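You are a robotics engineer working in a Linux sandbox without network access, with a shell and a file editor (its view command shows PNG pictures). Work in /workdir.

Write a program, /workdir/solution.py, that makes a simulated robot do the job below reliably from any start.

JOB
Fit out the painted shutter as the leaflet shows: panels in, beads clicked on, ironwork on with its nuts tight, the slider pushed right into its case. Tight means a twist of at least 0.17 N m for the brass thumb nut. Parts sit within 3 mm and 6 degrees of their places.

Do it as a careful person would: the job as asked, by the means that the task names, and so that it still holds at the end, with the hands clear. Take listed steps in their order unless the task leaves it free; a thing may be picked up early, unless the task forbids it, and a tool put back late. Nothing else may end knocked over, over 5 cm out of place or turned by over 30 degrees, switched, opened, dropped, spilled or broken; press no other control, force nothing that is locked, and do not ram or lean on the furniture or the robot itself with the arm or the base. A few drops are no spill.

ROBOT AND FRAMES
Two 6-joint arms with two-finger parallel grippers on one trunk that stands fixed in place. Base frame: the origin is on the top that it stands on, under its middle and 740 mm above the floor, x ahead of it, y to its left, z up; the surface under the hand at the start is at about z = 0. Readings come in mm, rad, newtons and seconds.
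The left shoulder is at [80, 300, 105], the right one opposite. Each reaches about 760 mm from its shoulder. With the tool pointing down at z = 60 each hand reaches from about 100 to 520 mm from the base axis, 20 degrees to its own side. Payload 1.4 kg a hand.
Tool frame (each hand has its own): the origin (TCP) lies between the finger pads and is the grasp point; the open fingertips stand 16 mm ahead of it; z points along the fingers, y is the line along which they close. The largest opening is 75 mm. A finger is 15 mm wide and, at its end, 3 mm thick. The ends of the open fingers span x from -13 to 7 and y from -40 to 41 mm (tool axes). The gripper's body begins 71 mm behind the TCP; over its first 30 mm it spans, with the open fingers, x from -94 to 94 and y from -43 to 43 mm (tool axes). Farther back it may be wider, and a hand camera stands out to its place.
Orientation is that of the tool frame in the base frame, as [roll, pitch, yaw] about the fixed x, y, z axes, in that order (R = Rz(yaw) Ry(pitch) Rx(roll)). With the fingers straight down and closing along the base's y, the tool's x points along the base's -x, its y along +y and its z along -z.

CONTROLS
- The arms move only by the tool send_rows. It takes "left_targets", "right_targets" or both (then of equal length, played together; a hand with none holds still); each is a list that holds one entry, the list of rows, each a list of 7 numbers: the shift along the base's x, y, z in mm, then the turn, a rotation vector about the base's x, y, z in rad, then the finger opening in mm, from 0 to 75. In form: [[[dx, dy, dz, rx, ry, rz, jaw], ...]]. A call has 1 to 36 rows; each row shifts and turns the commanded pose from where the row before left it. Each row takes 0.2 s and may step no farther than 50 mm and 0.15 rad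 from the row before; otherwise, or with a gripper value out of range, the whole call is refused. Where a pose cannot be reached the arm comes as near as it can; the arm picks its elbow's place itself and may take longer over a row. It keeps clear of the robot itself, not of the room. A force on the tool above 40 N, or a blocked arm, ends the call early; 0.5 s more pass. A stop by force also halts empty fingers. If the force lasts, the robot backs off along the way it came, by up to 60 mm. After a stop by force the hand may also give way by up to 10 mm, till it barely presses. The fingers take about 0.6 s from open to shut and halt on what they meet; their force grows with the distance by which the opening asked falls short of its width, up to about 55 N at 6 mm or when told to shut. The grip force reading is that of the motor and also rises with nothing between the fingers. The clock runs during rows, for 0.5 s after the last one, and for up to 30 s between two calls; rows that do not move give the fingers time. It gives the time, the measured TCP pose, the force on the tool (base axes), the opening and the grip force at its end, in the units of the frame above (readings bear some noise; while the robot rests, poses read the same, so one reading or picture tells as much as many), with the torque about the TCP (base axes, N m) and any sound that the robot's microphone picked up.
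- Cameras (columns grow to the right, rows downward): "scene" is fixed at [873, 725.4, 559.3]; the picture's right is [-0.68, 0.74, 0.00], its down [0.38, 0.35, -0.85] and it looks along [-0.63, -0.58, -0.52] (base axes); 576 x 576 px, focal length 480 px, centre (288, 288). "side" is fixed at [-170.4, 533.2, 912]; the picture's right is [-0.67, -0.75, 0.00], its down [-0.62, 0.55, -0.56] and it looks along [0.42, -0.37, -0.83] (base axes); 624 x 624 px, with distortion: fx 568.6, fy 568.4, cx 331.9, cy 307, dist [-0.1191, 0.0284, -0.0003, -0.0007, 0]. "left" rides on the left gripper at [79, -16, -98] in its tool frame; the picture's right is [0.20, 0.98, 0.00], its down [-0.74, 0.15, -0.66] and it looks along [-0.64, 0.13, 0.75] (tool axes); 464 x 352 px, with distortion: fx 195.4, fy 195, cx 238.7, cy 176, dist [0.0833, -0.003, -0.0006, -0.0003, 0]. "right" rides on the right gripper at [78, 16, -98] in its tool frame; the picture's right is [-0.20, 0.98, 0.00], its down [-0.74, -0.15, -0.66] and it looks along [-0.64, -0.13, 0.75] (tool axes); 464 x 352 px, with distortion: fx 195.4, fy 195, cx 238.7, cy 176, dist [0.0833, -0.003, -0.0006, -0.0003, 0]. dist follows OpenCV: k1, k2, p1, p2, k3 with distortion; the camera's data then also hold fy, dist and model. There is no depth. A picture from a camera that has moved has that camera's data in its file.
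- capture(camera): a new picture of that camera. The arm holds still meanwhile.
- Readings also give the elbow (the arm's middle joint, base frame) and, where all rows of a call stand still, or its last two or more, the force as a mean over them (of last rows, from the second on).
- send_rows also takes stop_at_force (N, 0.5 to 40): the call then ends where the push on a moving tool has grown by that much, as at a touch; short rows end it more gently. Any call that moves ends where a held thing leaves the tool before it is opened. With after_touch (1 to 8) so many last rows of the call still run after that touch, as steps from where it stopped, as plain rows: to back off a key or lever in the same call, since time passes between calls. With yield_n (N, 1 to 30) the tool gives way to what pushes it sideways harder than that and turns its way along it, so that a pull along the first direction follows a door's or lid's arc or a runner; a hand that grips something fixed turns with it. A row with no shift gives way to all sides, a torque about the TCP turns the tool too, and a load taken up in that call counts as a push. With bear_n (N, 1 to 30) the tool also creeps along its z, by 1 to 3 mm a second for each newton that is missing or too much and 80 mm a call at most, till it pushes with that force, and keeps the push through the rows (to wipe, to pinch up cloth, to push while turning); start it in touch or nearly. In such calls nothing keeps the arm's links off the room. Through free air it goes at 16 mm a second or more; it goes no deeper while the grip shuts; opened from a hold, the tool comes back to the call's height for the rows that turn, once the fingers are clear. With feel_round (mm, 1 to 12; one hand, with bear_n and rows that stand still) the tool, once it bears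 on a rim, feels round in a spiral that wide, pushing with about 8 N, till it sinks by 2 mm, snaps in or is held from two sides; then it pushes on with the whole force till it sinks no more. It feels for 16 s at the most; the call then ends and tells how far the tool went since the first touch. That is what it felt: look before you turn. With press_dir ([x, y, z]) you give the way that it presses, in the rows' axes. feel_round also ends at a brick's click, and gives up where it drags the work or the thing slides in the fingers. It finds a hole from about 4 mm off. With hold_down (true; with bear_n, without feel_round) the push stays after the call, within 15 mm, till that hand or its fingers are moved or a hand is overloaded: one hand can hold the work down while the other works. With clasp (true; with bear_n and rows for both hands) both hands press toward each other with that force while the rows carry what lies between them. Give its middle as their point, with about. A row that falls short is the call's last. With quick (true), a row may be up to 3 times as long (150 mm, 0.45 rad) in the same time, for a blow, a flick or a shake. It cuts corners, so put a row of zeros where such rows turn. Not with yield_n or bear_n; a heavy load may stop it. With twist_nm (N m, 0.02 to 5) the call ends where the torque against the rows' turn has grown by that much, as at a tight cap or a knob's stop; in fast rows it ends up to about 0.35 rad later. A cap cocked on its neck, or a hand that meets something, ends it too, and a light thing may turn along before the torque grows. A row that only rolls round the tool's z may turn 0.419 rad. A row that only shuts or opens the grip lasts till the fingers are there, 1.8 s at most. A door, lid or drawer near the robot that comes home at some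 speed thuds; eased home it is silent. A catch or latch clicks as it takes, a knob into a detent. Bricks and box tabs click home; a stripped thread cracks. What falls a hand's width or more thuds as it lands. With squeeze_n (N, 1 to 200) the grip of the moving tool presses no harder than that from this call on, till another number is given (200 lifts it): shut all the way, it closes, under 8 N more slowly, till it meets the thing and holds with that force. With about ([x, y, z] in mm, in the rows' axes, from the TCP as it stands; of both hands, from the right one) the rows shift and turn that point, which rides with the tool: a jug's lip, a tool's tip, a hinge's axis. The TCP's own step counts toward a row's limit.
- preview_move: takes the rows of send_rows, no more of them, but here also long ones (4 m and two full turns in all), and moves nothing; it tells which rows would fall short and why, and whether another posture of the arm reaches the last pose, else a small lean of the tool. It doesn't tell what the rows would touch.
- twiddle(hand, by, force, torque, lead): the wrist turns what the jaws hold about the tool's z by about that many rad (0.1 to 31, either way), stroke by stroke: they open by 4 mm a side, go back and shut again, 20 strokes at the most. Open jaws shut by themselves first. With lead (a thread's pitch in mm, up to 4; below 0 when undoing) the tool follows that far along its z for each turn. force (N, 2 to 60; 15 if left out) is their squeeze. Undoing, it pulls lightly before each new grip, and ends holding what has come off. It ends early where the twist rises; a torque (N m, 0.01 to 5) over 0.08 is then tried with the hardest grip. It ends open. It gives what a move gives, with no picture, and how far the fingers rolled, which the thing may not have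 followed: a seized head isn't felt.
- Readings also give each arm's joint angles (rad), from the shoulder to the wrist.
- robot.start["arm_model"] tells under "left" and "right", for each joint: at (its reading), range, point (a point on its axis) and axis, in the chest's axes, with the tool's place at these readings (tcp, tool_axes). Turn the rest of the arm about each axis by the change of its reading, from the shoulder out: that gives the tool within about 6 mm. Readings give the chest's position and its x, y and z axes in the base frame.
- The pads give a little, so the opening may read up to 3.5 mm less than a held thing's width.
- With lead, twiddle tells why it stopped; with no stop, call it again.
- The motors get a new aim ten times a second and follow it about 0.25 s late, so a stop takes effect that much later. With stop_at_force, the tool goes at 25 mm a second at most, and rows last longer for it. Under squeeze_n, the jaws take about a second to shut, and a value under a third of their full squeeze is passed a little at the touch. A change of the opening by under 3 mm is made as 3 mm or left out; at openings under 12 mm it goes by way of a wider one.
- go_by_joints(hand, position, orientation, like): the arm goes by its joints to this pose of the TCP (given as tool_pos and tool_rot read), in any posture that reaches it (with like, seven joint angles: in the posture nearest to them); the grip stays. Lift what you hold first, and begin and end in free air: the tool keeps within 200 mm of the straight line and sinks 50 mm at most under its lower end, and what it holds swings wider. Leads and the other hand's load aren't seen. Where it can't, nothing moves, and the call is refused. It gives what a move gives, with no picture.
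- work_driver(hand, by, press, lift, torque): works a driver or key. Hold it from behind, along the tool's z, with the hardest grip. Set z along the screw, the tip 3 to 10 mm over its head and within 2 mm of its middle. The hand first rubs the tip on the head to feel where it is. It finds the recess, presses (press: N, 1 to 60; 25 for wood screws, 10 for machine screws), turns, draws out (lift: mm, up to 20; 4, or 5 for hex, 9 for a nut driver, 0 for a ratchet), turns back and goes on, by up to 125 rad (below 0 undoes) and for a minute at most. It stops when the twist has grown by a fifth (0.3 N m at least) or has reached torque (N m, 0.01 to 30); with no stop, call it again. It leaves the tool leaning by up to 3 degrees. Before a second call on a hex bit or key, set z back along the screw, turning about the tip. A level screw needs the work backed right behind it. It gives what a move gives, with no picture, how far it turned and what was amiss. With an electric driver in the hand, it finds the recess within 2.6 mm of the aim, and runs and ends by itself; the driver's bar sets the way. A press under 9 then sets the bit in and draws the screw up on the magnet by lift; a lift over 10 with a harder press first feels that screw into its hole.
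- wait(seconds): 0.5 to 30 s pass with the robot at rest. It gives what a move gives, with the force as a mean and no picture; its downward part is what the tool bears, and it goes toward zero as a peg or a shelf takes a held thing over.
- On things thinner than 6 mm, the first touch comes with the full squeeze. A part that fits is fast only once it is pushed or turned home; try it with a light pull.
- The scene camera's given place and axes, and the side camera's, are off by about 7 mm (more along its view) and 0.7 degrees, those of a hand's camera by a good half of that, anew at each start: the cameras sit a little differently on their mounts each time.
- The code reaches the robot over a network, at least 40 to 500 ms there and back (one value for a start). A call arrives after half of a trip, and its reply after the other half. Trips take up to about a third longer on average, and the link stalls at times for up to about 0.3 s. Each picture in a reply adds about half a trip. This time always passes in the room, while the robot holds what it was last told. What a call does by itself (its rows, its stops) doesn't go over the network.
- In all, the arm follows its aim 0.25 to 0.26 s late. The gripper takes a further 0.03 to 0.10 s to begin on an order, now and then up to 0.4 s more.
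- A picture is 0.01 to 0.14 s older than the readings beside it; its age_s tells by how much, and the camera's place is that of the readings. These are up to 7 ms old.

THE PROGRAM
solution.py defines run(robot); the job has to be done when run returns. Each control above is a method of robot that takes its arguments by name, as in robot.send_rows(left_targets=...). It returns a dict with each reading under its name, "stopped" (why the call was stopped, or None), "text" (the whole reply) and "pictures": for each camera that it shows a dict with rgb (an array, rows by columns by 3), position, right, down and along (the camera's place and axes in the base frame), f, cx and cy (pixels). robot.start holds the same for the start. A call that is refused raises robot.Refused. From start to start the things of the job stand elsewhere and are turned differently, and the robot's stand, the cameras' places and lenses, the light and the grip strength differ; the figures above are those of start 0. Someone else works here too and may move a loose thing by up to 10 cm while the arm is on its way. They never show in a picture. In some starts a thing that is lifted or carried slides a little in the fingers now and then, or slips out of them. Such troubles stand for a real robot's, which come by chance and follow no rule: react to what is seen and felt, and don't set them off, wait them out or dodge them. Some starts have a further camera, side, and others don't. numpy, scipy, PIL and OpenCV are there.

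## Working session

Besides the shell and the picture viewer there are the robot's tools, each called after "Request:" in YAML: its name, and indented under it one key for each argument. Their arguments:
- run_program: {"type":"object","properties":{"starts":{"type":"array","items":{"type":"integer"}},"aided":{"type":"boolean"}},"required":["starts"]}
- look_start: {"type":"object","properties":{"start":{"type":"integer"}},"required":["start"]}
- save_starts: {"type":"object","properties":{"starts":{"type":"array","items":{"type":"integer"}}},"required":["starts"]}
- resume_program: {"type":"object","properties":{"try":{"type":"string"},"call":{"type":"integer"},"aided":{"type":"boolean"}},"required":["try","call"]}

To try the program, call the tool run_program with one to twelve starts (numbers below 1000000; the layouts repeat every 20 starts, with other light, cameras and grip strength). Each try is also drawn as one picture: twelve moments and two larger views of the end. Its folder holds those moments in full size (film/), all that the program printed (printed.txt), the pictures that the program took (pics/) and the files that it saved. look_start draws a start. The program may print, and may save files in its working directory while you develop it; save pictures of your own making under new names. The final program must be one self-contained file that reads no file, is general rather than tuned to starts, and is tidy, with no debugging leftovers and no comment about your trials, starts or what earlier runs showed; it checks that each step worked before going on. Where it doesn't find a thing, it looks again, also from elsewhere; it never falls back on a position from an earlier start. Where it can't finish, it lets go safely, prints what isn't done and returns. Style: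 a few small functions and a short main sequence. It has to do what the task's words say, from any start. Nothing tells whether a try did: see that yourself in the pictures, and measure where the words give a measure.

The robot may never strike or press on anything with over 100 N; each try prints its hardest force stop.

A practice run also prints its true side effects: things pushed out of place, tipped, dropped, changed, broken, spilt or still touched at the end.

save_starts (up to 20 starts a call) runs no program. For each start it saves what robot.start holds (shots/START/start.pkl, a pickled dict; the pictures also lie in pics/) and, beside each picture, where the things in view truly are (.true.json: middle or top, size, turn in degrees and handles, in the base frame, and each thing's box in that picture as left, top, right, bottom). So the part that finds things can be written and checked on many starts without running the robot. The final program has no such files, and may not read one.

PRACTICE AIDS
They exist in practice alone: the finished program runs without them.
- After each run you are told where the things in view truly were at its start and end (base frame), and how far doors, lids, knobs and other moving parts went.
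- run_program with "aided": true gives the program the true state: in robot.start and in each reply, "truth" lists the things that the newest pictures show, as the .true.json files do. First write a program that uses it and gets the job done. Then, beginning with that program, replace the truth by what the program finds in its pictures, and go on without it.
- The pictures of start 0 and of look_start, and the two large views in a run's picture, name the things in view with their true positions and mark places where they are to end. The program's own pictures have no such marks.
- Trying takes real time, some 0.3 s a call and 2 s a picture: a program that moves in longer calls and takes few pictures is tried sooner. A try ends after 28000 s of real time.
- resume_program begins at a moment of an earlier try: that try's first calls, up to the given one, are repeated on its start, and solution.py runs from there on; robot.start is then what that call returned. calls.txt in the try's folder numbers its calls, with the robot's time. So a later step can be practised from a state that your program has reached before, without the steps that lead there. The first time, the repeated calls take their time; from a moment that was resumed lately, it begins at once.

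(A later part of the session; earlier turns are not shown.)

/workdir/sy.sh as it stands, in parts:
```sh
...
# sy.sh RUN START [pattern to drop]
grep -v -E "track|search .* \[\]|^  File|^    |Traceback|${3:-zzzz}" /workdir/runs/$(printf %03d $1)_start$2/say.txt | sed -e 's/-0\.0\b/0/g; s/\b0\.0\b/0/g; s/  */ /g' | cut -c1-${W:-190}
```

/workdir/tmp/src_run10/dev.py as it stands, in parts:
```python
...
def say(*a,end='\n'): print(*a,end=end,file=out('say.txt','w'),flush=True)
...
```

Request:
run_program:
  starts: [6,9,12,13]
  aided: true

```text
start 6: the program ran to its end; ended at 3212 s after 2216 calls; force stops 23, the hardest at 60 N; side effects: sh nut3 is still touched; picture: runs/011_start6/film.png
truly, at the start (base frame, mm): orange shutter panel middle [216.0, 501.0, 20.0], turned 58.0 degrees; orange shutter panel middle [361.0, 447.0, 20.0], turned -90.0 degrees; black shutter hinge middle [482.0, 460.0, 17.0], turned -90.0 degrees; black shutter hinge middle [471.0, 336.0, 17.0], turned -54.0 degrees; black bow handle middle [512.0, 170.0, 31.0], turned -90.0 degrees; black tower bolt case middle [512.0, -39.0, 18.0], turned -90.0 degrees; tower bolt slider middle [512.0, -252.0, 26.0], turned -90.0 degrees; long teal bead strip middle [302.0, -240.0, 16.0], turned -90.0 degrees; long teal bead strip middle [350.0, -240.0, 16.0], turned -90.0 degrees; long teal bead strip middle [398.0, -240.0, 16.0], turned -90.0 degrees; long teal bead strip middle [446.0, -240.0, 16.0], turned -90.0 degrees; short teal bead strip middle [222.0, 323.0, 16.0], turned -165.0 degrees; short teal bead strip middle [124.0, 180.0, 7.0], turned -3.0 degrees; short teal bead strip middle [361.0, 355.0, 16.0], turned -90.0 degrees; short teal bead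 strip middle [308.0, 305.0, 16.0], turned 69.0 degrees; brass thumb nut middle [257.0, -327.0, 19.0], turned -2.0 degrees
truly, at the end (base frame, mm): orange shutter panel middle [326.0, -20.0, 38.0], turned -90.0 degrees; orange shutter panel middle [327.0, 150.0, 38.0], turned -90.0 degrees; black shutter hinge middle [430.0, 190.0, 45.0], turned -90.0 degrees; black shutter hinge middle [430.0, -61.0, 45.0], turned -90.0 degrees; black bow handle middle [234.0, 159.0, 59.0], turned -90.0 degrees; black tower bolt case middle [234.0, -49.0, 46.0], turned -90.0 degrees; tower bolt slider middle [512.0, -253.0, 26.0], turned -90.0 degrees; long teal bead strip middle [277.0, 150.0, 44.0], turned -90.0 degrees; long teal bead strip middle [377.0, -20.0, 44.0], turned -90.0 degrees; long teal bead strip middle [377.0, 150.0, 44.0], turned -90.0 degrees; long teal bead strip middle [277.0, -20.0, 44.0], turned -90.0 degrees; short teal bead strip middle [327.0, 90.0, 44.0], turned 89.0 degrees; short teal bead strip middle [327.0, -80.0, 44.0], turned -90.0 degrees; short teal bead strip middle [349.0, 277.0, 18.0], turned -148.0 degrees; short teal bead strip middle [327.0, 40.0, 44.0], turned 90.0 degrees; brass thumb nut middle [415.0, 190.0, 57.0], turned 65.0 degrees
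FAILED short bead 3 the hand does not get to it
OVERTIME

start 9: the program ran to its end; ended at 2552 s after 2441 calls; force stops 0; side effects: none; picture: runs/011_start9/film.png
truly, at the start (base frame, mm): orange shutter panel middle [217.0, 445.0, 20.0], turned -22.0 degrees; orange shutter panel middle [361.0, 447.0, 20.0], turned -90.0 degrees; black shutter hinge middle [488.0, 503.0, 17.0], turned 69.0 degrees; black shutter hinge middle [495.0, 362.0, 17.0], turned 90.0 degrees; black bow handle middle [512.0, 170.0, 31.0], turned -90.0 degrees; black tower bolt case middle [512.0, -39.0, 18.0], turned -90.0 degrees; tower bolt slider middle [512.0, -252.0, 26.0], turned -90.0 degrees; long teal bead strip middle [302.0, -240.0, 16.0], turned -90.0 degrees; long teal bead strip middle [350.0, -240.0, 16.0], turned -90.0 degrees; long teal bead strip middle [398.0, -240.0, 16.0], turned -90.0 degrees; long teal bead strip middle [446.0, -240.0, 16.0], turned -90.0 degrees; short teal bead strip middle [239.0, 355.0, 16.0], turned -90.0 degrees; short teal bead strip middle [239.0, 308.0, 16.0], turned -90.0 degrees; short teal bead strip middle [361.0, 355.0, 16.0], turned -90.0 degrees; short teal bead strip middle [361.0, 308.0, 16.0], turned -90.0 degrees; brass thumb nut middle [210.0, -331.0, 19.0], turned 176.0 degrees
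truly, at the end (base frame, mm): orange shutter panel middle [328.0, -20.0, 38.0], turned -90.0 degrees; orange shutter panel middle [327.0, 150.0, 38.0], turned 90.0 degrees; black shutter hinge middle [430.0, 190.0, 45.0], turned -90.0 degrees; black shutter hinge middle [430.0, -59.0, 45.0], turned -90.0 degrees; black bow handle middle [235.0, 161.0, 59.0], turned -90.0 degrees; black tower bolt case middle [234.0, -48.0, 46.0], turned -91.0 degrees; tower bolt slider middle [233.0, -85.0, 58.0], turned -91.0 degrees; long teal bead strip middle [277.0, 150.0, 44.0], turned -90.0 degrees; long teal bead strip middle [377.0, -20.0, 44.0], turned -90.0 degrees; long teal bead strip middle [377.0, 150.0, 44.0], turned -90.0 degrees; long teal bead strip middle [277.0, -20.0, 44.0], turned -90.0 degrees; short teal bead strip middle [327.0, 210.0, 44.0], turned -91.0 degrees; short teal bead strip middle [327.0, 40.0, 44.0], turned -91.0 degrees; short teal bead strip middle [327.0, 90.0, 44.0], turned -90.0 degrees; short teal bead strip middle [327.0, -80.0, 44.0], turned -90.0 degrees; brass thumb nut middle [233.0, 231.0, 56.0], turned -31.0 degrees

start 12: the program ran to its end; ended at 3142 s after 3585 calls; force stops 0; side effects: none; picture: runs/011_start12/film.png
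truly, at the start (base frame, mm): orange shutter panel middle [209.0, 361.0, 20.0], turned -10.0 degrees; orange shutter panel middle [351.0, 386.0, 20.0], turned -89.0 degrees; black shutter hinge middle [508.0, 380.0, 17.0], turned -77.0 degrees; black shutter hinge middle [500.0, 225.0, 17.0], turned 75.0 degrees; black bow handle middle [512.0, 70.0, 31.0], turned -90.0 degrees; black tower bolt case middle [512.0, -139.0, 18.0], turned -90.0 degrees; tower bolt slider middle [511.0, -318.0, 26.0], turned -103.0 degrees; long teal bead strip middle [302.0, -340.0, 16.0], turned -90.0 degrees; long teal bead strip middle [350.0, -340.0, 16.0], turned -90.0 degrees; long teal bead strip middle [398.0, -340.0, 16.0], turned -90.0 degrees; long teal bead strip middle [446.0, -340.0, 16.0], turned -90.0 degrees; short teal bead strip middle [239.0, 255.0, 16.0], turned -90.0 degrees; short teal bead strip middle [110.0, 129.0, 7.0], turned 81.0 degrees; short teal bead strip middle [399.0, 276.0, 16.0], turned -19.0 degrees; short teal bead strip middle [361.0, 208.0, 16.0], turned -90.0 degrees; brass thumb nut middle [227.0, -448.0, 19.0], turned 141.0 degrees
truly, at the end (base frame, mm): orange shutter panel middle [326.0, 51.0, 38.0], turned -90.0 degrees; orange shutter panel middle [327.0, -120.0, 38.0], turned 90.0 degrees; black shutter hinge middle [430.0, 90.0, 45.0], turned -90.0 degrees; black shutter hinge middle [430.0, -159.0, 45.0], turned -90.0 degrees; black bow handle middle [234.0, 60.0, 59.0], turned -90.0 degrees; black tower bolt case middle [234.0, -149.0, 46.0], turned -90.0 degrees; tower bolt slider middle [532.0, -324.0, 16.0], turned -103.0 degrees; long teal bead strip middle [277.0, 50.0, 44.0], turned -90.0 degrees; long teal bead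 strip middle [377.0, -120.0, 44.0], turned -90.0 degrees; long teal bead strip middle [377.0, 50.0, 44.0], turned -90.0 degrees; long teal bead strip middle [277.0, -120.0, 44.0], turned -90.0 degrees; short teal bead strip middle [327.0, -10.0, 44.0], turned -90.0 degrees; short teal bead strip middle [327.0, -180.0, 44.0], turned -90.0 degrees; short teal bead strip middle [327.0, 110.0, 44.0], turned -90.0 degrees; short teal bead strip middle [327.0, -60.0, 44.0], turned 90.0 degrees; brass thumb nut middle [227.0, -448.0, 19.0], turned 141.0 degrees
OVERTIME

start 13: the program ran to its end; ended at 2427 s after 2405 calls; force stops 0; side effects: none; picture: runs/011_start13/film.png
truly, at the start (base frame, mm): orange shutter panel middle [221.0, 393.0, 20.0], turned -160.0 degrees; orange shutter panel middle [361.0, 347.0, 20.0], turned -90.0 degrees; black shutter hinge middle [499.0, 412.0, 17.0], turned 151.0 degrees; black shutter hinge middle [474.0, 273.0, 17.0], turned 164.0 degrees; black bow handle middle [512.0, 70.0, 31.0], turned -90.0 degrees; black tower bolt case middle [512.0, -139.0, 18.0], turned -90.0 degrees; tower bolt slider middle [512.0, -352.0, 26.0], turned -90.0 degrees; long teal bead strip middle [302.0, -340.0, 16.0], turned -90.0 degrees; long teal bead strip middle [350.0, -340.0, 16.0], turned -90.0 degrees; long teal bead strip middle [398.0, -340.0, 16.0], turned -90.0 degrees; long teal bead strip middle [446.0, -340.0, 16.0], turned -90.0 degrees; short teal bead strip middle [239.0, 255.0, 16.0], turned -90.0 degrees; short teal bead strip middle [239.0, 208.0, 16.0], turned -90.0 degrees; short teal bead strip middle [361.0, 255.0, 16.0], turned -90.0 degrees; short teal bead strip middle [361.0, 208.0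, 16.0], turned -90.0 degrees; brass thumb nut middle [230.0, -401.0, 19.0], turned -178.0 degrees
truly, at the end (base frame, mm): orange shutter panel middle [327.0, -120.0, 38.0], turned -90.0 degrees; orange shutter panel middle [327.0, 50.0, 38.0], turned -90.0 degrees; black shutter hinge middle [430.0, 90.0, 45.0], turned -90.0 degrees; black shutter hinge middle [431.0, -160.0, 45.0], turned -90.0 degrees; black bow handle middle [235.0, 60.0, 59.0], turned -90.0 degrees; black tower bolt case middle [234.0, -149.0, 46.0], turned -90.0 degrees; tower bolt slider middle [512.0, -353.0, 26.0], turned -90.0 degrees; long teal bead strip middle [277.0, 50.0, 44.0], turned -90.0 degrees; long teal bead strip middle [377.0, -120.0, 44.0], turned -90.0 degrees; long teal bead strip middle [377.0, 50.0, 44.0], turned -90.0 degrees; long teal bead strip middle [277.0, -120.0, 44.0], turned -90.0 degrees; short teal bead strip middle [327.0, 110.0, 44.0], turned -90.0 degrees; short teal bead strip middle [327.0, -60.0, 44.0], turned -90.0 degrees; short teal bead strip middle [327.0, -10.0, 44.0], turned -91.0 degrees; short teal bead strip middle [327.0, -180.0, 44.0], turned 91.0 degrees; brass thumb nut middle [415.0, 90.0, 57.0], turned -174.0 degrees
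OVERTIME
```

```bash
cd /workdir; for s in 6 9 12 13; do echo == $s; grep -E "FAILED|OVERTIME|calls|^start" runs/011_start$s/say.txt | cut -c1-150; grep -c DROP runs/011_start$s/say.txt; grep TROUBLE runs/011_start$s/say.txt | sed -e 's/ *TROUBLE [0-9]* //; s/ F\[.*//' | sort | uniq -c; done
```

```text
== 6
start 6 missing [] lo0.93 lo0.92 ha0.85 lo0.91 ca0.86 sl0.90 lo0.87 hi0.91 pa0.85 hi0.88 sh0.90 pa0.82 sh0.89 sh0.88 nu0.90 nu0.89 nu0.87 nu0.87 nu0.8
FAILED short bead 3 the hand does not get to it
OVERTIME
calls 1138 previews 1078 cpu 918 waited 2690 wall 4304 sim 3211.9 MB 169
14
      1   at grip (-0.2 -0.3 -16.9 -0.0 -0.2 -0.1)the hand does not get to it
      1   at grip (-6.0 -1.0 -15.5 0.4 -1.4 -0.2)the hand does not get to it
      1   at grip (-6.4 -0.7 -15.5 0.1 -1.4 0.2)the hand does not get to it
      1   at grip (-7.0 -1.0 -14.9 0.1 -1.5 0.4)the hand does not get to it
      1   at grip (-7.4 -1.2 -14.9 0.4 -1.5 -0.0)the hand does not get to it
      1   at grip (-7.4 -1.9 -15.3 0.4 -1.7 -0.1)the hand does not get to it
      1   at grip (0.1 -0.4 -16.1 0.5 -0.1 0.1)the hand does not get to it
      1   at grip (0.5 -0.3 -17.0 0.3 0.2 0.2)the hand does not get to it
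      1   at grip (0.6 -0.7 -17.4 0.1 0.1 -0.1)the hand does not get to it
      1   at grip (1.0 -0.2 -14.6 0.1 -0.4 0.2)the hand does not get to it
      1   at grip (1.0 0.5 -17.0 0.4 0.4 0.1)the hand does not get to it
      1   at grip (1.8 -0.2 -15.0 0.2 -0.7 -0.3)the hand does not get to it
      1   at grip (1.9 -0.4 -14.4 0.8 -0.2 -0.2)the hand does not get to it
      1   at grip (2.1 -0.3 -14.6 0.3 -0.2 -0.0)the hand does not get to it
      1   at grip (2.3 -0.2 -14.3 0.2 -0.2 -0.0)the hand does not get to it
      1   at grip (2.5 0.2 -14.8 0.3 -0.1 0.0)the hand does not get to it
      1   at grip (2.6 -0.4 -14.8 0.7 -0.3 0.1)the hand does not get to it
      1   at grip (2.6 -1.3 -14.8 1.0 -0.2 -0.0)the hand does not get to it
      1   at grip (3.0 -0.7 -14.3 0.5 0.1 -0.2)the hand does not get to it
      1   at grip (3.8 -0.7 -15.3 0.8 -1.1 -0.2)the hand does not get to it
      1   at grip (4.8 -0.1 -15.4 0.7 -0.6 -0.1)the hand does not get to it
      1   at grip (5.6 -0.7 -16.1 0.6 -0.5 -0.1)the hand does not get to it
      1   at grip (7.1 -0.2 -14.9 0.6 0.1 -0.0)the hand does not get to it
      1 it lies otherwise than it seemed
     14 it slipped out of the fingers
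== 9
start 9 missing [] lo0.92 lo0.91 lo0.91 lo0.91 ha0.85 ca0.86 pa0.85 sl0.87 sh0.91 pa0.83 sh0.89 sh0.88 nu0.89 hi0.81 sh0.83 nu0.87 nu0.87 hi0.79 nu0.8
calls 1171 previews 1270 cpu 1168 waited 2257 wall 3997 sim 2552.3 MB 171
21
      1 it lies otherwise than it seemed
     24 it slipped out of the fingers
== 12
start 12 missing [] lo0.91 lo0.91 lo0.91 lo0.90 ca0.82 ha0.80 pa0.84 sh0.88 sh0.86 sh0.85 hi0.82 hi0.81 nu0.88 pa0.76 sl0.77 nu0.86 nu0.85 sh0.80 nu0.
OVERTIME
calls 1105 previews 2480 cpu 1074 waited 2170 wall 4301 sim 3141.7 MB 163
14
      1 it is out of reach
     16 it slipped out of the fingers
== 13
start 13 missing [] lo0.94 ha0.87 lo0.93 lo0.92 ca0.87 lo0.91 pa0.85 sl0.86 sh0.90 sh0.89 pa0.81 sh0.88 nu0.90 nu0.90 nu0.89 nu0.88 hi0.80 sh0.82 nu0.
OVERTIME
calls 1130 previews 1275 cpu 1083 waited 2653 wall 4300 sim 2426.8 MB 162
16
      1 it has turned in the fingers
      1 it is out of reach
     16 it slipped out of the fingers
```

```bash
cd /workdir && cat > dr.sh <<'E'
#!/bin/sh
# dr.sh RUN START: compact story
grep -v -E "track|^    |confirm|hover|pressed|in\?|  at grip .*width|slipped out|^  stop|stroke" /workdir/runs/$(printf %03d $1)_start$2/say.txt | sed -E 's/([0-9])\.[0-9]([ )])/\1\2/g; s/-0\b/0/g; s/  */ /g; s/ F\[.*//; s/ result ([0-9]+ [0-9.]+).*/ ok \1/; s/ set down ([0-9]+).*/ down/' | cut -c1-${W:-120}
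E
chmod +x dr.sh; ./dr.sh 11 6 | awk '!/at grip/' | head -120
```

```text
0.82 0.81 0.85 0.81 0.74 0.79 0.53 [ 0 -9 -1.4] [0. -1 0 0 1 0 2 -2.8] [111 117 112.3]
0.81 0.82 0.85 0.74 0.79 0.79 0.73 [ 2 -7 0.1] [ 0. 0 0. 0. 1 0 0 0.8] [125 111 105.9]
start 6 missing [] lo0.93 lo0.92 ha0.85 lo0.91 ca0.86 sl0.90 lo0.87 hi0.91 pa0.85 hi0.88 sh0.90 pa0.82 sh0.89 sh0.88 nu0
panel 30 left tilt 0 cost 0 (33 382 9 0 0 90) -> (0 85 26 0 0 90)
 DROP 43 2
 locate 0.82 51 panel 3 0.82 0.07 0.82 0.04 (46 349 16 -6 5 90)
panel 51 left tilt 8 cost 0 (46 349 16 -6 5 90) -> (0 85 26 0 0 90)
 SLID (-1 0 0 0 0 0) 0.30 0.69
 ok 77 0.80
panel 77 left tilt 6 cost 0 (-110 436 7 0 -1 57) -> (0 -85 26 0 0 -90)
 DROP 85 31
 locate 0.80 94 panel 3 0.18 0.15 0.12 0.19 0.15 0.21 0.15 0.16 0.11 0.11 0.14 0.39 0.80 0.80 0.80 0.80 0.44 0.45 0.80 0
panel 94 left tilt 5 cost 0 (29 -44 43 0 0 -79) -> (0 -85 26 0 0 -90)
 ok 127 0.71
long bead 127 right tilt 40 cost 1 (70 -305 9 0 0 89) -> (50 85 36 0 0 90)
 DROP 138 7
 locate 0.75 146 long bead 3 0.75 0.32 0.29 0.14 (114 -165 37 -1 -1 91)
long bead 146 left tilt 40 cost 1 (114 -165 37 -1 -1 91) -> (50 85 36 0 0 90)
 ok 180 0.69
long bead 180 right tilt 25 cost 0 (-25 -305 8 0 0 89) -> (-50 85 36 0 0 90)
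 ok 211 0.81
long bead 211 right tilt 5 cost 0 (22 -305 9 0 0 90) -> (50 -85 36 0 0 90)
 DROP 219 1
 locate 0.91 227 long bead 3 0.91 0.39 0.91 0.00 (23 -304 8 0 0 90)
long bead 227 right tilt 5 cost 0 (23 -304 8 0 0 90) -> (50 -85 36 0 0 90)
 ok 259 0.49
long bead 259 right tilt 0 cost 0 (118 -306 9 0 0 89) -> (-50 -85 36 0 0 90)
 SLID (1 0 0 0 0 0) 0.55 0.76
 ok 287 0.83
short bead 287 right tilt 15 cost 4 (-203 115 0 0 0 87) -> (-185 40 0 0 0 90)
 SLID (-1 0 0 0 0 0) 0.34 0.58
 down
short bead 312 right tilt 0 cost 0 (-185 39 0 0 0 90) -> (0 -145 36 0 0 0)
 ok 345 0.76
short bead 345 left tilt 0 cost 0 (-19 240 9 0 0 159) -> (0 -25 36 0 0 180)
 DROP 354 9
 locate 0.80 362 short bead 3 0.80 0.78 0.00 (14 -1 37 0 0 -1)
short bead 362 left tilt 1 cost 0 (14 -1 37 0 1 178) -> (0 -25 36 0 0 180)
 ok 394 0.83
short bead 394 left tilt 0 cost 0 (-105 258 8 0 0 105) -> (0 25 36 0 0 0)
 ok 422 0.74
short bead 422 left tilt 0 cost 0 (33 290 9 0 0 0) -> (0 145 36 0 0 0)
 DROP 430 3
 locate 0.81 438 short bead 3 0.81 0.81 0.20 0.00 (21 219 17 91 0 1)
short bead 438 left tilt 1 cost 12 (22 205 17 -89 -1 0) -> (-93 80 41 -23 23 -87)
 locate 0.85 454 short bead 3 0.85 0.85 0.12 0.85 (21 219 17 88 0 1)
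short bead 454 left tilt 1 cost 14 (22 205 18 -91 -1 0) -> (0 356 13 -30 0 0)
 locate 0.86 467 short bead 3 0.86 0.50 0.86 0.86 (21 219 17 89 0 0)
short bead 467 left tilt 1 cost 14 (22 205 17 -90 0 0) -> (0 356 13 -30 0 0)
 locate 0.87 482 short bead 3 0.87 0.87 0.12 0.87 (22 219 17 89 0 1)
short bead 482 left tilt 15 cost 14 (22 205 17 -90 -1 0) -> (-93 80 41 -23 23 -87)
 locate 0.85 495 short bead 3 0.85 0.53 0.12 0.85 (21 219 17 89 0 0)
short bead 495 left tilt 15 cost 14 (22 205 17 -91 0 0) -> (-93 80 41 -23 23 -87)
 locate 0.86 512 short bead 3 0.86 0.48 0.86 0.86 (21 219 17 89 0 1)
short bead 512 left tilt 1 cost 15 (22 205 18 -90 -1 0) -> (-93 80 41 -23 23 -87)
 locate 0.84 527 short bead 3 0.84 0.12 0.15 0.84 (21 219 17 88 0 0)
short bead 527 left tilt 30 cost 15 (22 205 18 -91 0 0) -> (0 356 13 -30 0 0)
 locate 0.86 543 short bead 3 0.86 0.86 0.12 0.86 (22 219 17 89 0 1)
short bead 543 left tilt 0 cost 15 (22 205 17 -90 -1 0) -> (0 356 13 -30 0 0)
 locate 0.86 558 short bead 3 0.86 0.54 0.86 0.86 (21 219 17 88 0 1)
short bead 558 left tilt 30 cost 16 (22 205 18 -91 -1 0) -> (0 356 13 -30 0 0)
 locate 0.85 574 short bead 3 0.85 0.49 0.85 0.85 (21 219 17 89 0 1)
short bead 574 left tilt 1 cost 16 (22 205 18 -90 -1 0) -> (0 356 13 -30 0 0)
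 locate 0.85 589 short bead 3 0.85 0.85 0.12 0.85 (22 219 17 89 0 1)
short bead 589 left tilt 15 cost 16 (22 205 17 -90 -1 0) -> (-93 80 41 -23 23 -87)
 locate 0.86 602 short bead 3 0.86 0.55 0.12 0.86 (21 219 17 88 0 1)
short bead 602 left tilt 15 cost 16 (22 205 17 -91 -1 0) -> (0 396 13 -30 0 0)
 locate 0.86 619 short bead 3 0.86 0.51 0.86 0.85 (21 219 17 89 0 1)
short bead 619 left tilt 15 cost 16 (22 205 17 -91 -1 0) -> (0 356 13 -30 0 0)
 locate 0.85 632 short bead 3 0.85 0.54 0.85 0.85 (21 219 17 89 0 0)
short bead 632 left tilt 15 cost 16 (22 205 18 -90 0 0) -> (-93 80 41 -23 23 -87)
 locate 0.86 645 short bead 3 0.86 0.53 0.11 0.86 (21 219 17 88 0 0)
short bead 645 left tilt 30 cost 17 (22 205 18 -91 0 0) -> (0 356 13 -30 0 0)
 locate 0.87 661 short bead 3 0.87 0.87 0.11 0.87 (21 219 17 89 0 1)
short bead 661 left tilt 1 cost 17 (22 205 17 -90 -1 0) -> (-93 80 41 -23 23 -87)
 locate 0.85 676 short bead 3 0.84 0.12 0.15 0.85 (21 219 17 88 0 0)
short bead 676 left tilt 15 cost 17 (22 205 17 -91 0 0) -> (-2 357 13 -28 11 -43)
 locate 0.86 692 short bead 3 0.86 0.86 0.11 0.86 (21 219 17 89 0 1)
short bead 692 left tilt 30 cost 17 (22 205 18 -90 -1 0) -> (0 356 13 -30 0 0)
 locate 0.85 708 short bead 3 0.85 0.85 0.12 0.85 (21 219 17 88 0 1)
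short bead 708 left tilt 15 cost 17 (22 205 17 -91 -1 0) -> (-2 397 13 -28 11 -43)
 locate 0.86 724 short bead 3 0.86 0.50 0.12 0.86 (21 219 17 89 0 0)
short bead 724 left tilt 1 cost 17 (22 205 18 -90 0 0) -> (0 356 13 -30 0 0)
 locate 0.86 739 short bead 3 0.86 0.55 0.86 0.86 (21 219 17 89 0 0)
short bead 739 left tilt 30 cost 18 (22 205 17 -90 0 0) -> (0 356 13 -30 0 0)
 locate 0.84 755 short bead 3 0.84 0.50 0.12 0.84 (21 219 17 89 0 1)
short bead 755 left tilt 15 cost 18 (22 205 18 -91 -1 0) -> (0 396 13 -30 0 0)
 locate 0.84 772 short bead 3 0.84 0.84 0.12 0.84 (21 219 17 89 0 0)
short bead 772 left tilt 1 cost 18 (22 205 17 -90 0 0) -> (0 356 13 -30 0 0)
FAILED short bead 3 the hand does not get to it
hinge 781 left tilt 40 cost 1 (144 270 9 0 0 -53) -> (103 -125 36 0 0 -90)
 DROP 790 2
 locate 0.79 798 hinge 3 0.79 0.27 0.29 0.15 (167 200 18 -10 5 -58)
hinge 798 left tilt 42 cost 1 (167 200 18 -10 5 -58) -> (103 -125 36 0 0 -90)
 ok 831 0.70
hinge 831 left tilt 5 cost 0 (155 394 9 0 0 -89) -> (103 125 36 0 0 -90)
 DROP 841 1
 locate 0.84 849 hinge 3 0.84 0.46 0.03 (158 358 10 0 0 -90)
hinge 849 left tilt 5 cost 0 (158 358 10 0 0 -90) -> (103 125 36 0 0 -90)
 ok 878 0.73
case 878 right tilt 40 cost 1 (185 -104 9 0 0 -89) -> (-93 -114 36 0 0 -90)
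 DROP 891 6
 locate 0.77 899 case 3 0.38 0.25 0.25 0.24 0.20 0.14 0.50 0.39 0.37 0.30 0.26 0.77 0.77 0.77 0.77 0.77 0.76 0.77 0.20 0
case 899 right tilt 10 cost 0 (65 -80 51 0 0 -89) -> (-93 -114 36 0 0 -90)
 DROP 907 6
 locate 0.70 915 case 3 0.26 0.22 0.18 0.24 0.30 0.18 0.32 0.18 0.24 0.22 0.50 0.70 0.69 0.69 0.48 0.70 0.17 0.65 0.04 0
case 915 right tilt 0 cost 0 (-70 -101 50 0 0 -89) -> (-93 -114 36 0 0 -90)
 ok 943 0.79
handle 943 left tilt 10 cost 0 (185 104 9 0 0 89) -> (-93 95 36 0 0 -90)
 DROP 952 10
 locate 0.75 960 handle 3 0.75 0.16 0.18 0.11 (94 74 52 -1 -1 58)
handle 960 left tilt 2 cost 0 (94 74 52 -1 -1 58) -> (-93 95 36 0 0 90)
 DROP 971 5
 locate 0.79 979 handle 3 0.79 0.37 0.32 0.00 (-46 83 51 0 0 82)
handle 979 left tilt 1 cost 0 (-46 83 51 0 0 82) -> (-93 95 36 0 0 90)
 ok 1017 0.65
nut 1017 right tilt 0 cost 3 (20 -406 9 0 0 0) -> (-185 -160 0 0 0 0)
 TROUBLE 1020 it lies otherwise than it seemed
 locate 0.76 1027 nut 3 0.76 0.76 0.26 0.00 (56 -422 7 1 0 97)
nut 1027 right tilt 0 cost 3 (-69 -391 9 0 0 0) -> (-185 -160 0 0 0 0)
```

```bash
cd /workdir && sed -i 's/s\/ F\\\[.\*\/\/;/s\/ F\\[.*\/\/; s\/(locate [0-9.]+ [0-9]+ [a-z ]+[0-9]) [0-9. ]*\/\\1 \/;/' dr.sh; ./dr.sh 11 6 | tail -22; echo; ./dr.sh 11 12 | grep -v -E "SLID|^ ok" | tail -n +4
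```

```text
 locate 0.75 960 handle 3 (94 74 52 -1 -1 58)
handle 960 left tilt 2 cost 0 (94 74 52 -1 -1 58) -> (-93 95 36 0 0 90)
 DROP 971 5
 locate 0.79 979 handle 3 (-46 83 51 0 0 82)
handle 979 left tilt 1 cost 0 (-46 83 51 0 0 82) -> (-93 95 36 0 0 90)
 ok 1017 0.65
nut 1017 right tilt 0 cost 3 (20 -406 9 0 0 0) -> (-185 -160 0 0 0 0)
 TROUBLE 1020 it lies otherwise than it seemed
 locate 0.76 1027 nut 3 (56 -422 7 1 0 97)
nut 1027 right tilt 0 cost 3 (-69 -391 9 0 0 0) -> (-185 -160 0 0 0 0)
 DROP 1036 2
 locate 0.86 1044 nut 3 (-67 -358 8 1 0 -1)
nut 1044 right tilt 2 cost 3 (-67 -358 8 1 0 -1) -> (-185 -160 0 0 0 0)
 down
nut 1061 left tilt 0 cost 0 (-185 -160 0 0 0 0) -> (88 125 39 0 0 60)
 ok 1097 0.67
nut 1097 right tilt 0 cost 1 (87 -417 9 0 0 0) -> (88 -125 39 0 0 100)
 DROP 1106 1
 locate 0.81 1114 nut 3 (92 -407 8 0 0 0)
nut 1114 right tilt 1 cost 1 (92 -407 8 0 0 0) -> (88 -125 39 0 0 60)
OVERTIME
calls 1138 previews 1078 cpu 918 waited 2690 wall 4304 sim 3211 MB 169

panel 31 left tilt 0 cost 0 (-117 395 9 0 0 169) -> (0 85 26 0 0 90)
 locate 0.56 48 panel 3 (-118 395 9 0 0 -11)
panel 48 left tilt 1 cost 0 (-118 395 9 0 0 -11) -> (0 85 26 0 0 -90)
 DROP 57 2
 locate 0.71 65 panel 3 (-101 389 8 0 0 165)
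panel 65 left tilt 0 cost 0 (-101 389 8 0 0 165) -> (0 85 26 0 0 90)
panel 94 left tilt 25 cost 0 (24 420 9 0 0 90) -> (0 -85 26 0 0 -90)
 DROP 106 21
 locate 0.77 115 panel 3 (86 153 56 -14 -177 18)
 TROUBLE 115 it is out of reach
 locate 0.73 122 panel 3 (86 150 46 -12 0 -9)
panel 122 left tilt 28 cost 0 (86 150 46 -12 0 -9) -> (0 -85 26 0 0 -90)
long bead 159 right tilt 20 cost 0 (70 -305 8 0 0 89) -> (50 85 36 0 0 90)
 DROP 173 9
 locate 0.83 181 long bead 3 (111 -66 37 -2 -2 89)
long bead 181 right tilt 20 cost 0 (111 -66 37 -2 -2 89) -> (50 85 36 0 0 90)
long bead 216 right tilt 5 cost 0 (-25 -305 8 0 0 90) -> (-50 85 36 0 0 90)
long bead 250 right tilt 0 cost 0 (22 -305 8 0 0 90) -> (50 -85 36 0 0 90)
 DROP 262 4
 locate 0.80 270 long bead 3 (54 -224 28 16 10 -89)
long bead 270 right tilt 17 cost 0 (54 -224 28 10 -16 88) -> (50 -85 36 0 0 90)
long bead 300 right tilt 0 cost 0 (119 -304 8 0 0 90) -> (-50 -85 36 0 0 90)
short bead 332 right tilt 0 cost 0 (-218 163 0 0 0 171) -> (0 -145 36 0 0 0)
short bead 366 left tilt 15 cost 0 (33 243 9 0 0 0) -> (0 -25 36 0 0 0)
 DROP 378 6
 locate 0.80 388 short bead 3 (40 62 51 -4 -3 166)
short bead 388 right tilt 8 cost 0 (40 62 51 2 -3 -13) -> (0 -25 36 0 0 180)
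short bead 423 left tilt 5 cost 0 (-88 291 9 0 0 0) -> (0 25 36 0 0 0)
short bead 458 left tilt 0 cost 0 (72 311 9 0 0 71) -> (0 145 36 0 0 0)
 DROP 470 5
 locate 0.84 479 short bead 3 (51 237 8 -1 0 43)
short bead 479 left tilt 1 cost 0 (51 237 8 -1 0 43) -> (0 145 36 0 0 0)
hinge 511 left tilt 0 cost 3 (173 259 8 0 0 74) -> (-215 40 0 0 0 90)
 DROP 522 4
 locate 0.67 530 hinge 3 (133 231 23 -15 19 74)
hinge 530 left tilt 23 cost 3 (133 231 23 -15 19 74) -> (-215 40 0 0 0 90)
 down
hinge 550 right tilt 0 cost 0 (-215 39 0 0 0 90) -> (103 -125 36 0 0 -90)
hinge 583 left tilt 20 cost 0 (180 414 9 0 0 -77) -> (103 125 36 0 0 -90)
 DROP 598 1
 locate 0.84 606 hinge 3 (176 383 9 0 0 -78)
hinge 606 left tilt 20 cost 0 (176 383 9 0 0 -78) -> (103 125 36 0 0 -90)
case 643 right tilt 20 cost 0 (185 -103 8 0 0 -90) -> (-93 -114 36 0 0 -90)
 DROP 657 6
 locate 0.74 665 case 3 (71 -99 50 0 0 -89)
case 665 right tilt 0 cost 0 (71 -99 50 0 0 -89) -> (-93 -114 36 0 0 -90)
 DROP 678 2
 locate 0.74 686 case 3 (20 -94 50 0 0 -90)
case 686 right tilt 0 cost 0 (20 -94 50 0 0 -90) -> (-93 -114 36 0 0 -90)
handle 717 left tilt 40 cost 2 (185 105 8 0 0 90) -> (-93 95 36 0 0 90)
 DROP 729 7
 locate 0.70 737 handle 3 (31 71 64 80 -81 -61)
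handle 737 left tilt 4 cost 2 (31 71 64 80 -81 -61) -> (0 249 15 28 0 0)
 down
 locate 0.82 766 handle 3 (0 249 9 0 0 1)
handle 766 left tilt 0 cost 0 (0 249 9 0 0 1) -> (-93 95 36 0 0 -90)
 DROP 777 9
 locate 0.74 785 handle 3 (3 213 39 8 148 71)
handle 785 left tilt 28 cost 2 (3 213 39 8 148 71) -> (-7 353 15 13 32 131)
 down
 locate 0.82 811 handle 3 (-6 356 8 0 0 135)
handle 811 left tilt 0 cost 0 (-6 356 8 0 0 135) -> (-93 95 36 0 0 90)
nut 838 right tilt 0 cost 3 (88 -417 9 0 0 0) -> (-185 -40 0 0 0 0)
 locate 0.80 856 nut 3 (86 -417 7 1 0 -2)
nut 856 right tilt 2 cost 3 (86 -417 7 1 0 -2) -> (-185 -40 0 0 0 0)
 DROP 865 7
 locate 0.74 873 nut 3 (106 -309 28 -41 -174 0)
nut 873 right tilt 25 cost 7 (106 -309 28 -41 -174 0) -> (-6 -406 25 47 114 89)
 down
 locate 0.75 908 nut 3 (-13 -411 14 32 63 108)
nut 908 right tilt 6 cost 3 (-13 -411 14 32 63 108) -> (-186 -1 1 6 16 134)
 down
 locate 0.85 935 nut 3 (-185 1 0 0 1 135)
nut 935 left tilt 1 cost 0 (-185 1 0 0 1 135) -> (88 125 39 0 0 0)
nut 966 right tilt 0 cost 0 (132 -446 9 0 0 0) -> (88 -125 39 0 0 -100)
 DROP 978 10
 locate 0.76 986 nut 3 (157 -379 28 -179 0 0)
nut 986 right tilt 0 cost 5 (157 -379 28 -179 0 0) -> (0 -400 28 68 166 0)
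 down
 locate 0.81 1012 nut 3 (0 -400 28 -69 -165 0)
nut 1012 right tilt 25 cost 5 (0 -400 28 -69 -165 0) -> (-6 -406 25 47 114 89)
 down
 locate 0.73 1039 nut 3 (-12 -412 14 29 65 114)
nut 1039 right tilt 7 cost 3 (-12 -412 14 29 65 114) -> (0 -357 10 14 0 0)
 down
 locate 0.86 1070 nut 3 (0 -359 8 1 1 0)
nut 1070 right tilt 2 cost 0 (0 -359 8 1 1 0) -> (88 -125 39 0 0 180)
OVERTIME
calls 1105 previews 2480 cpu 1074 waited 2170 wall 4301 sim 3141 MB 163
```

```bash
cd /workdir && ./dr.sh 11 13 | grep -v -E "SLID|^ ok" | tail -n +4; echo;  ./dr.sh 11 9 | grep -v -E "SLID|^ ok" | grep -E -A200 "^hinge" | cut -c1-90
```

```text
panel 31 left tilt 0 cost 0 (34 381 9 0 0 89) -> (0 85 26 0 0 90)
 DROP 41 3
 locate 0.79 49 panel 3 (51 331 17 -7 7 89)
panel 49 left tilt 9 cost 0 (51 331 17 -7 7 89) -> (0 85 26 0 0 90)
panel 79 left tilt 20 cost 1 (-105 428 9 0 0 19) -> (0 -85 26 0 0 90)
 DROP 89 34
 locate 0.23 100 panel 3 (-1 -85 27 -1 -1 89)
 search 119 panel 65 0.76 (78 230 28 -14 0 0)
 locate 0.76 125 panel 3 (78 230 29 -15 0 0)
panel 125 left tilt 29 cost 0 (78 230 29 -15 0 0) -> (0 -85 26 0 0 -90)
long bead 156 right tilt 20 cost 0 (70 -305 9 0 0 90) -> (50 85 36 0 0 90)
 DROP 166 8
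 locate 0.85 174 long bead 3 (115 -91 37 -1 -1 90)
long bead 174 right tilt 20 cost 0 (115 -91 37 -1 -1 90) -> (50 85 36 0 0 90)
long bead 205 right tilt 5 cost 0 (-25 -305 8 0 0 90) -> (-50 85 36 0 0 90)
long bead 237 right tilt 0 cost 0 (22 -305 9 0 0 90) -> (50 -85 36 0 0 90)
 DROP 245 6
 locate 0.85 253 long bead 3 (62 -168 36 0 -1 80)
long bead 253 right tilt 1 cost 0 (62 -168 36 0 -1 80) -> (50 -85 36 0 0 90)
long bead 287 right tilt 0 cost 0 (118 -305 9 0 0 89) -> (-50 -85 36 0 0 90)
short bead 321 left tilt 0 cost 2 (33 243 9 0 0 0) -> (-90 80 36 0 0 -90)
 down
short bead 340 right tilt 0 cost 0 (-90 80 36 0 0 -90) -> (0 -145 36 0 0 180)
short bead 369 left tilt 10 cost 0 (-88 243 9 0 0 0) -> (0 -25 36 0 0 0)
 DROP 380 4
 locate 0.82 388 short bead 3 (-42 182 37 1 0 0)
short bead 388 left tilt 15 cost 0 (-42 182 37 1 0 0) -> (0 -25 36 0 0 0)
short bead 418 left tilt 0 cost 0 (34 290 9 0 0 0) -> (0 25 36 0 0 0)
short bead 447 left tilt 0 cost 0 (-88 290 9 0 0 0) -> (0 145 36 0 0 0)
 DROP 456 0
 locate 0.84 464 short bead 3 (-85 290 8 1 0 0)
short bead 464 left tilt 2 cost 0 (-85 290 8 1 0 0) -> (0 145 36 0 0 0)
hinge 493 left tilt 0 cost 3 (147 308 8 0 0 164) -> (-215 120 0 0 0 0)
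 DROP 503 15
 locate 0.69 511 hinge 3 (-30 119 51 0 0 75)
hinge 511 right tilt 15 cost 2 (-30 119 51 0 0 75) -> (103 -125 36 0 0 -90)
hinge 544 left tilt 5 cost 1 (172 447 9 0 0 151) -> (103 125 36 0 0 -90)
 DROP 557 10
 locate 0.86 565 hinge 3 (134 299 9 0 0 -156)
hinge 565 left tilt 15 cost 0 (134 299 9 0 0 -156) -> (103 125 36 0 0 -90)
case 595 right tilt 15 cost 0 (185 -104 8 0 0 -90) -> (-93 -114 36 0 0 -90)
 DROP 607 4
 locate 0.71 615 case 3 (116 -97 47 14 -14 -92)
case 615 right tilt 18 cost 0 (116 -97 47 14 -14 -92) -> (-93 -114 36 0 0 -90)
 DROP 626 0
 locate 0.62 634 case 3 (116 -96 47 -14 -14 90)
case 634 right tilt 19 cost 0 (116 -96 47 -14 -14 90) -> (-93 -114 36 0 0 -90)
 TROUBLE 738 it has turned in the fingers
 down
 locate 0.75 757 case 3 (-184 -82 0 0 0 89)
case 757 right tilt 15 cost 0 (-184 -82 0 0 0 89) -> (-93 -114 36 0 0 -90)
handle 790 left tilt 40 cost 1 (185 105 9 0 0 90) -> (-93 95 36 0 0 90)
 DROP 802 0
 locate 0.80 810 handle 3 (184 105 9 0 0 89)
handle 810 left tilt 40 cost 1 (184 105 9 0 0 89) -> (-93 95 36 0 0 90)
 DROP 820 0
 locate 0.81 828 handle 3 (184 106 9 0 0 90)
handle 828 left tilt 40 cost 1 (184 106 9 0 0 90) -> (-93 95 36 0 0 90)
nut 856 right tilt 0 cost 3 (-97 -366 9 0 0 0) -> (-185 -80 0 0 0 0)
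 DROP 865 15
 locate 0.78 873 nut 3 (-191 -56 6 29 -69 -116)
nut 873 right tilt 4 cost 3 (-191 -56 6 29 -69 -116) -> (-186 -1 1 6 16 134)
 down
 locate 0.76 897 nut 3 (-187 0 0 0 0 134)
nut 897 left tilt 0 cost 0 (-187 0 0 0 0 134) -> (88 125 39 0 0 0)
nut 935 right tilt 0 cost 0 (87 -419 9 0 0 0) -> (88 -125 39 0 0 40)
 DROP 949 4
 locate 0.81 957 nut 3 (116 -293 8 0 0 0)
nut 957 right tilt 0 cost 0 (116 -293 8 0 0 0) -> (88 -125 39 0 0 20)
nut 986 right tilt 0 cost 3 (-24 -417 9 0 0 0) -> (-185 -40 0 0 0 0)
 DROP 996 9
 locate 0.75 1004 nut 3 (-7 -183 48 67 72 72)
nut 1004 right tilt 0 cost 5 (-7 -183 48 67 72 72) -> (-6 -286 20 41 100 100)
 down
 locate 0.79 1028 nut 3 (-8 -284 20 41 100 101)
nut 1028 right tilt 24 cost 3 (-8 -284 20 41 100 101) -> (-186 -1 1 6 16 134)
 down
 locate 0.81 1054 nut 3 (-185 1 0 0 0 0)
nut 1054 left tilt 1 cost 0 (-185 1 0 0 0 0) -> (-93 175 39 0 0 40)
nut 1081 right tilt 0 cost 0 (31 -418 9 0 0 0) -> (-93 15 39 0 0 60)
 DROP 1090 10
 locate 0.68 1098 nut 3 (22 -98 47 -7 43 -17)
 TROUBLE 1098 it is out of reach
 locate 0.70 1105 nut 3 (22 -97 47 35 36 85)
nut 1105 right tilt 19 cost 3 (22 -97 47 35 36 85) -> (-186 -1 1 6 16 134)
 down
 locate 0.78 1129 nut 3 (-184 1 0 0 0 0)
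nut 1129 left tilt 1 cost 0 (-184 1 0 0 0 0) -> (-93 15 39 0 0 20)
OVERTIME
calls 1130 previews 1275 cpu 1083 waited 2653 wall 4300 sim 2426 MB 162

hinge 433 left tilt 35 cost 3 (168 296 9 0 0 90) -> (103 -125 36 0 0 -90)
 locate 0.82 450 hinge 3 (164 293 9 0 0 89)
hinge 450 left tilt 35 cost 3 (164 293 9 0 0 89) -> (103 -125 36 0 0 -90)
 DROP 461 7
 locate 0.73 469 hinge 3 (174 233 11 -3 0 71)
hinge 469 left tilt 3 cost 4 (174 233 11 -3 0 71) -> (-215 40 0 0 0 180)
 down
hinge 489 right tilt 25 cost 0 (-215 40 0 0 0 179) -> (103 -125 36 0 0 -90)
hinge 520 left tilt 10 cost 0 (161 437 9 0 0 68) -> (103 125 36 0 0 -90)
 DROP 533 6
 locate 0.81 541 hinge 3 (160 364 9 0 0 38)
hinge 541 left tilt 5 cost 0 (160 364 9 0 0 38) -> (103 125 36 0 0 -90)
case 568 right tilt 40 cost 2 (185 -103 8 0 0 -90) -> (-93 -114 36 0 0 -90)
 DROP 581 0
 locate 0.80 589 case 3 (186 -106 8 0 -1 -90)
case 589 right tilt 40 cost 1 (186 -106 8 0 -1 -90) -> (-93 -114 36 0 0 -90)
 DROP 603 8
 locate 0.67 611 case 3 (6 -86 50 0 0 -89)
case 611 right tilt 5 cost 0 (6 -86 50 0 0 -89) -> (-93 -114 36 0 0 -90)
handle 640 left tilt 10 cost 0 (185 105 9 0 0 89) -> (-93 95 36 0 0 90)
 DROP 653 10
 locate 0.75 661 handle 3 (-77 87 50 78 -77 -62)
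handle 661 left tilt 0 cost 3 (-77 87 50 78 -77 -62) -> (-7 327 15 26 11 44)
 down
 locate 0.83 684 handle 3 (-7 325 9 0 0 46)
handle 684 left tilt 0 cost 0 (-7 325 9 0 0 46) -> (-93 95 36 0 0 -90)
 DROP 692 7
 locate 0.80 700 handle 3 (-13 239 9 0 0 5)
handle 700 left tilt 0 cost 0 (-13 239 9 0 0 5) -> (-93 95 36 0 0 -90)
nut 727 right tilt 0 cost 3 (87 -417 9 0 0 0) -> (-185 -160 0 0 0 0)
 DROP 739 0
 locate 0.78 747 nut 3 (89 -418 7 1 0 112)
nut 747 right tilt 2 cost 3 (89 -418 7 1 0 112) -> (-185 -160 0 0 0 0)
 locate 0.74 764 nut 3 (-165 -148 0 -1 0 0)
nut 764 left tilt 1 cost 0 (-165 -148 0 -1 0 0) -> (88 125 39 0 0 180)
nut 796 right tilt 0 cost 1 (32 -417 9 0 0 -1) -> (88 -125 39 0 0 40)
 DROP 807 8
 locate 0.77 815 nut 3 (98 -170 36 1 0 1)
nut 815 right tilt 2 cost 1 (98 -170 36 1 0 1) -> (88 -125 39 0 0 0)
nut 840 right tilt 0 cost 3 (-116 -395 9 0 0 0) -> (-185 -160 0 0 0 0)
 DROP 848 3
 locate 0.78 856 nut 3 (-49 -367 14 36 59 106)
nut 856 right tilt 6 cost 3 (-49 -367 14 36 59 106) -> (-186 -121 1 6 16 134)
 down
 locate 0.74 879 nut 3 (-184 -118 0 -1 1 134)
nut 879 left tilt 1 cost 0 (-184 -118 0 -1 1 134) -> (-93 175 39 0 0 0)
nut 909 right tilt 0 cost 1 (-24 -418 9 0 0 0) -> (-93 15 39 0 0 120)
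 DROP 918 23
 locate 0.78 927 nut 3 (-29 -45 36 1 0 95)
nut 927 left tilt 1 cost 1 (-29 -45 36 1 0 95) -> (-93 15 39 0 0 160)
nut 959 right tilt 0 cost 0 (165 -416 9 0 0 0) -> (-93 -45 39 0 0 60)
 DROP 972 2
 locate 0.80 980 nut 3 (161 -387 8 1 0 3)
nut 980 right tilt 1 cost 0 (161 -387 8 1 0 3) -> (-93 -45 39 0 0 100)
 DROP 989 3
 locate 0.83 997 nut 3 (142 -311 8 1 0 1)
nut 997 right tilt 2 cost 0 (142 -311 8 1 0 1) -> (-93 -45 39 0 0 40)
 locate 0.70 1013 nut 3 (90 -190 42 -4 78 141)
nut 1013 right tilt 14 cost 3 (90 -190 42 -4 78 141) -> (88 -241 10 6 16 134)
 down
 locate 0.84 1037 nut 3 (88 -241 8 0 0 0)
nut 1037 right tilt 1 cost 0 (88 -241 8 0 0 0) -> (-93 -45 39 0 0 40)
slider 1064 right tilt 0 cost 0 (184 -316 8 0 0 -89) -> (-93 -150 40 0 0 -90)
 DROP 1076 6
 locate 0.61 1084 slider 3 (44 -266 13 61 -64 -74)
slider 1084 right tilt 19 cost 4 (44 -266 13 61 -64 -74) -> (0 -243 10 0 20 178)
 down
 locate 0.58 1110 slider 3 (0 -242 8 0 1 -179)
slider 1110 right tilt 1 cost 0 (0 -242 8 0 1 -179) -> (-93 -150 40 0 0 -90)
 DROP 1118 5
 locate 0.64 1126 slider 3 (-27 -245 8 0 1 -162)
slider 1126 right tilt 1 cost 0 (-27 -245 8 0 1 -162) -> (-93 -150 40 0 0 -90)
 DROP 1134 18
 locate 0.67 1142 slider 3 (-91 -275 8 0 0 -92)
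slider 1142 right tilt 0 cost 0 (-91 -275 8 0 0 -92) -> (-93 -150 40 0 0 -90)
END
calls 1171 previews 1270 cpu 1168 waited 2257 wall 3997 sim 2552 MB 171
```

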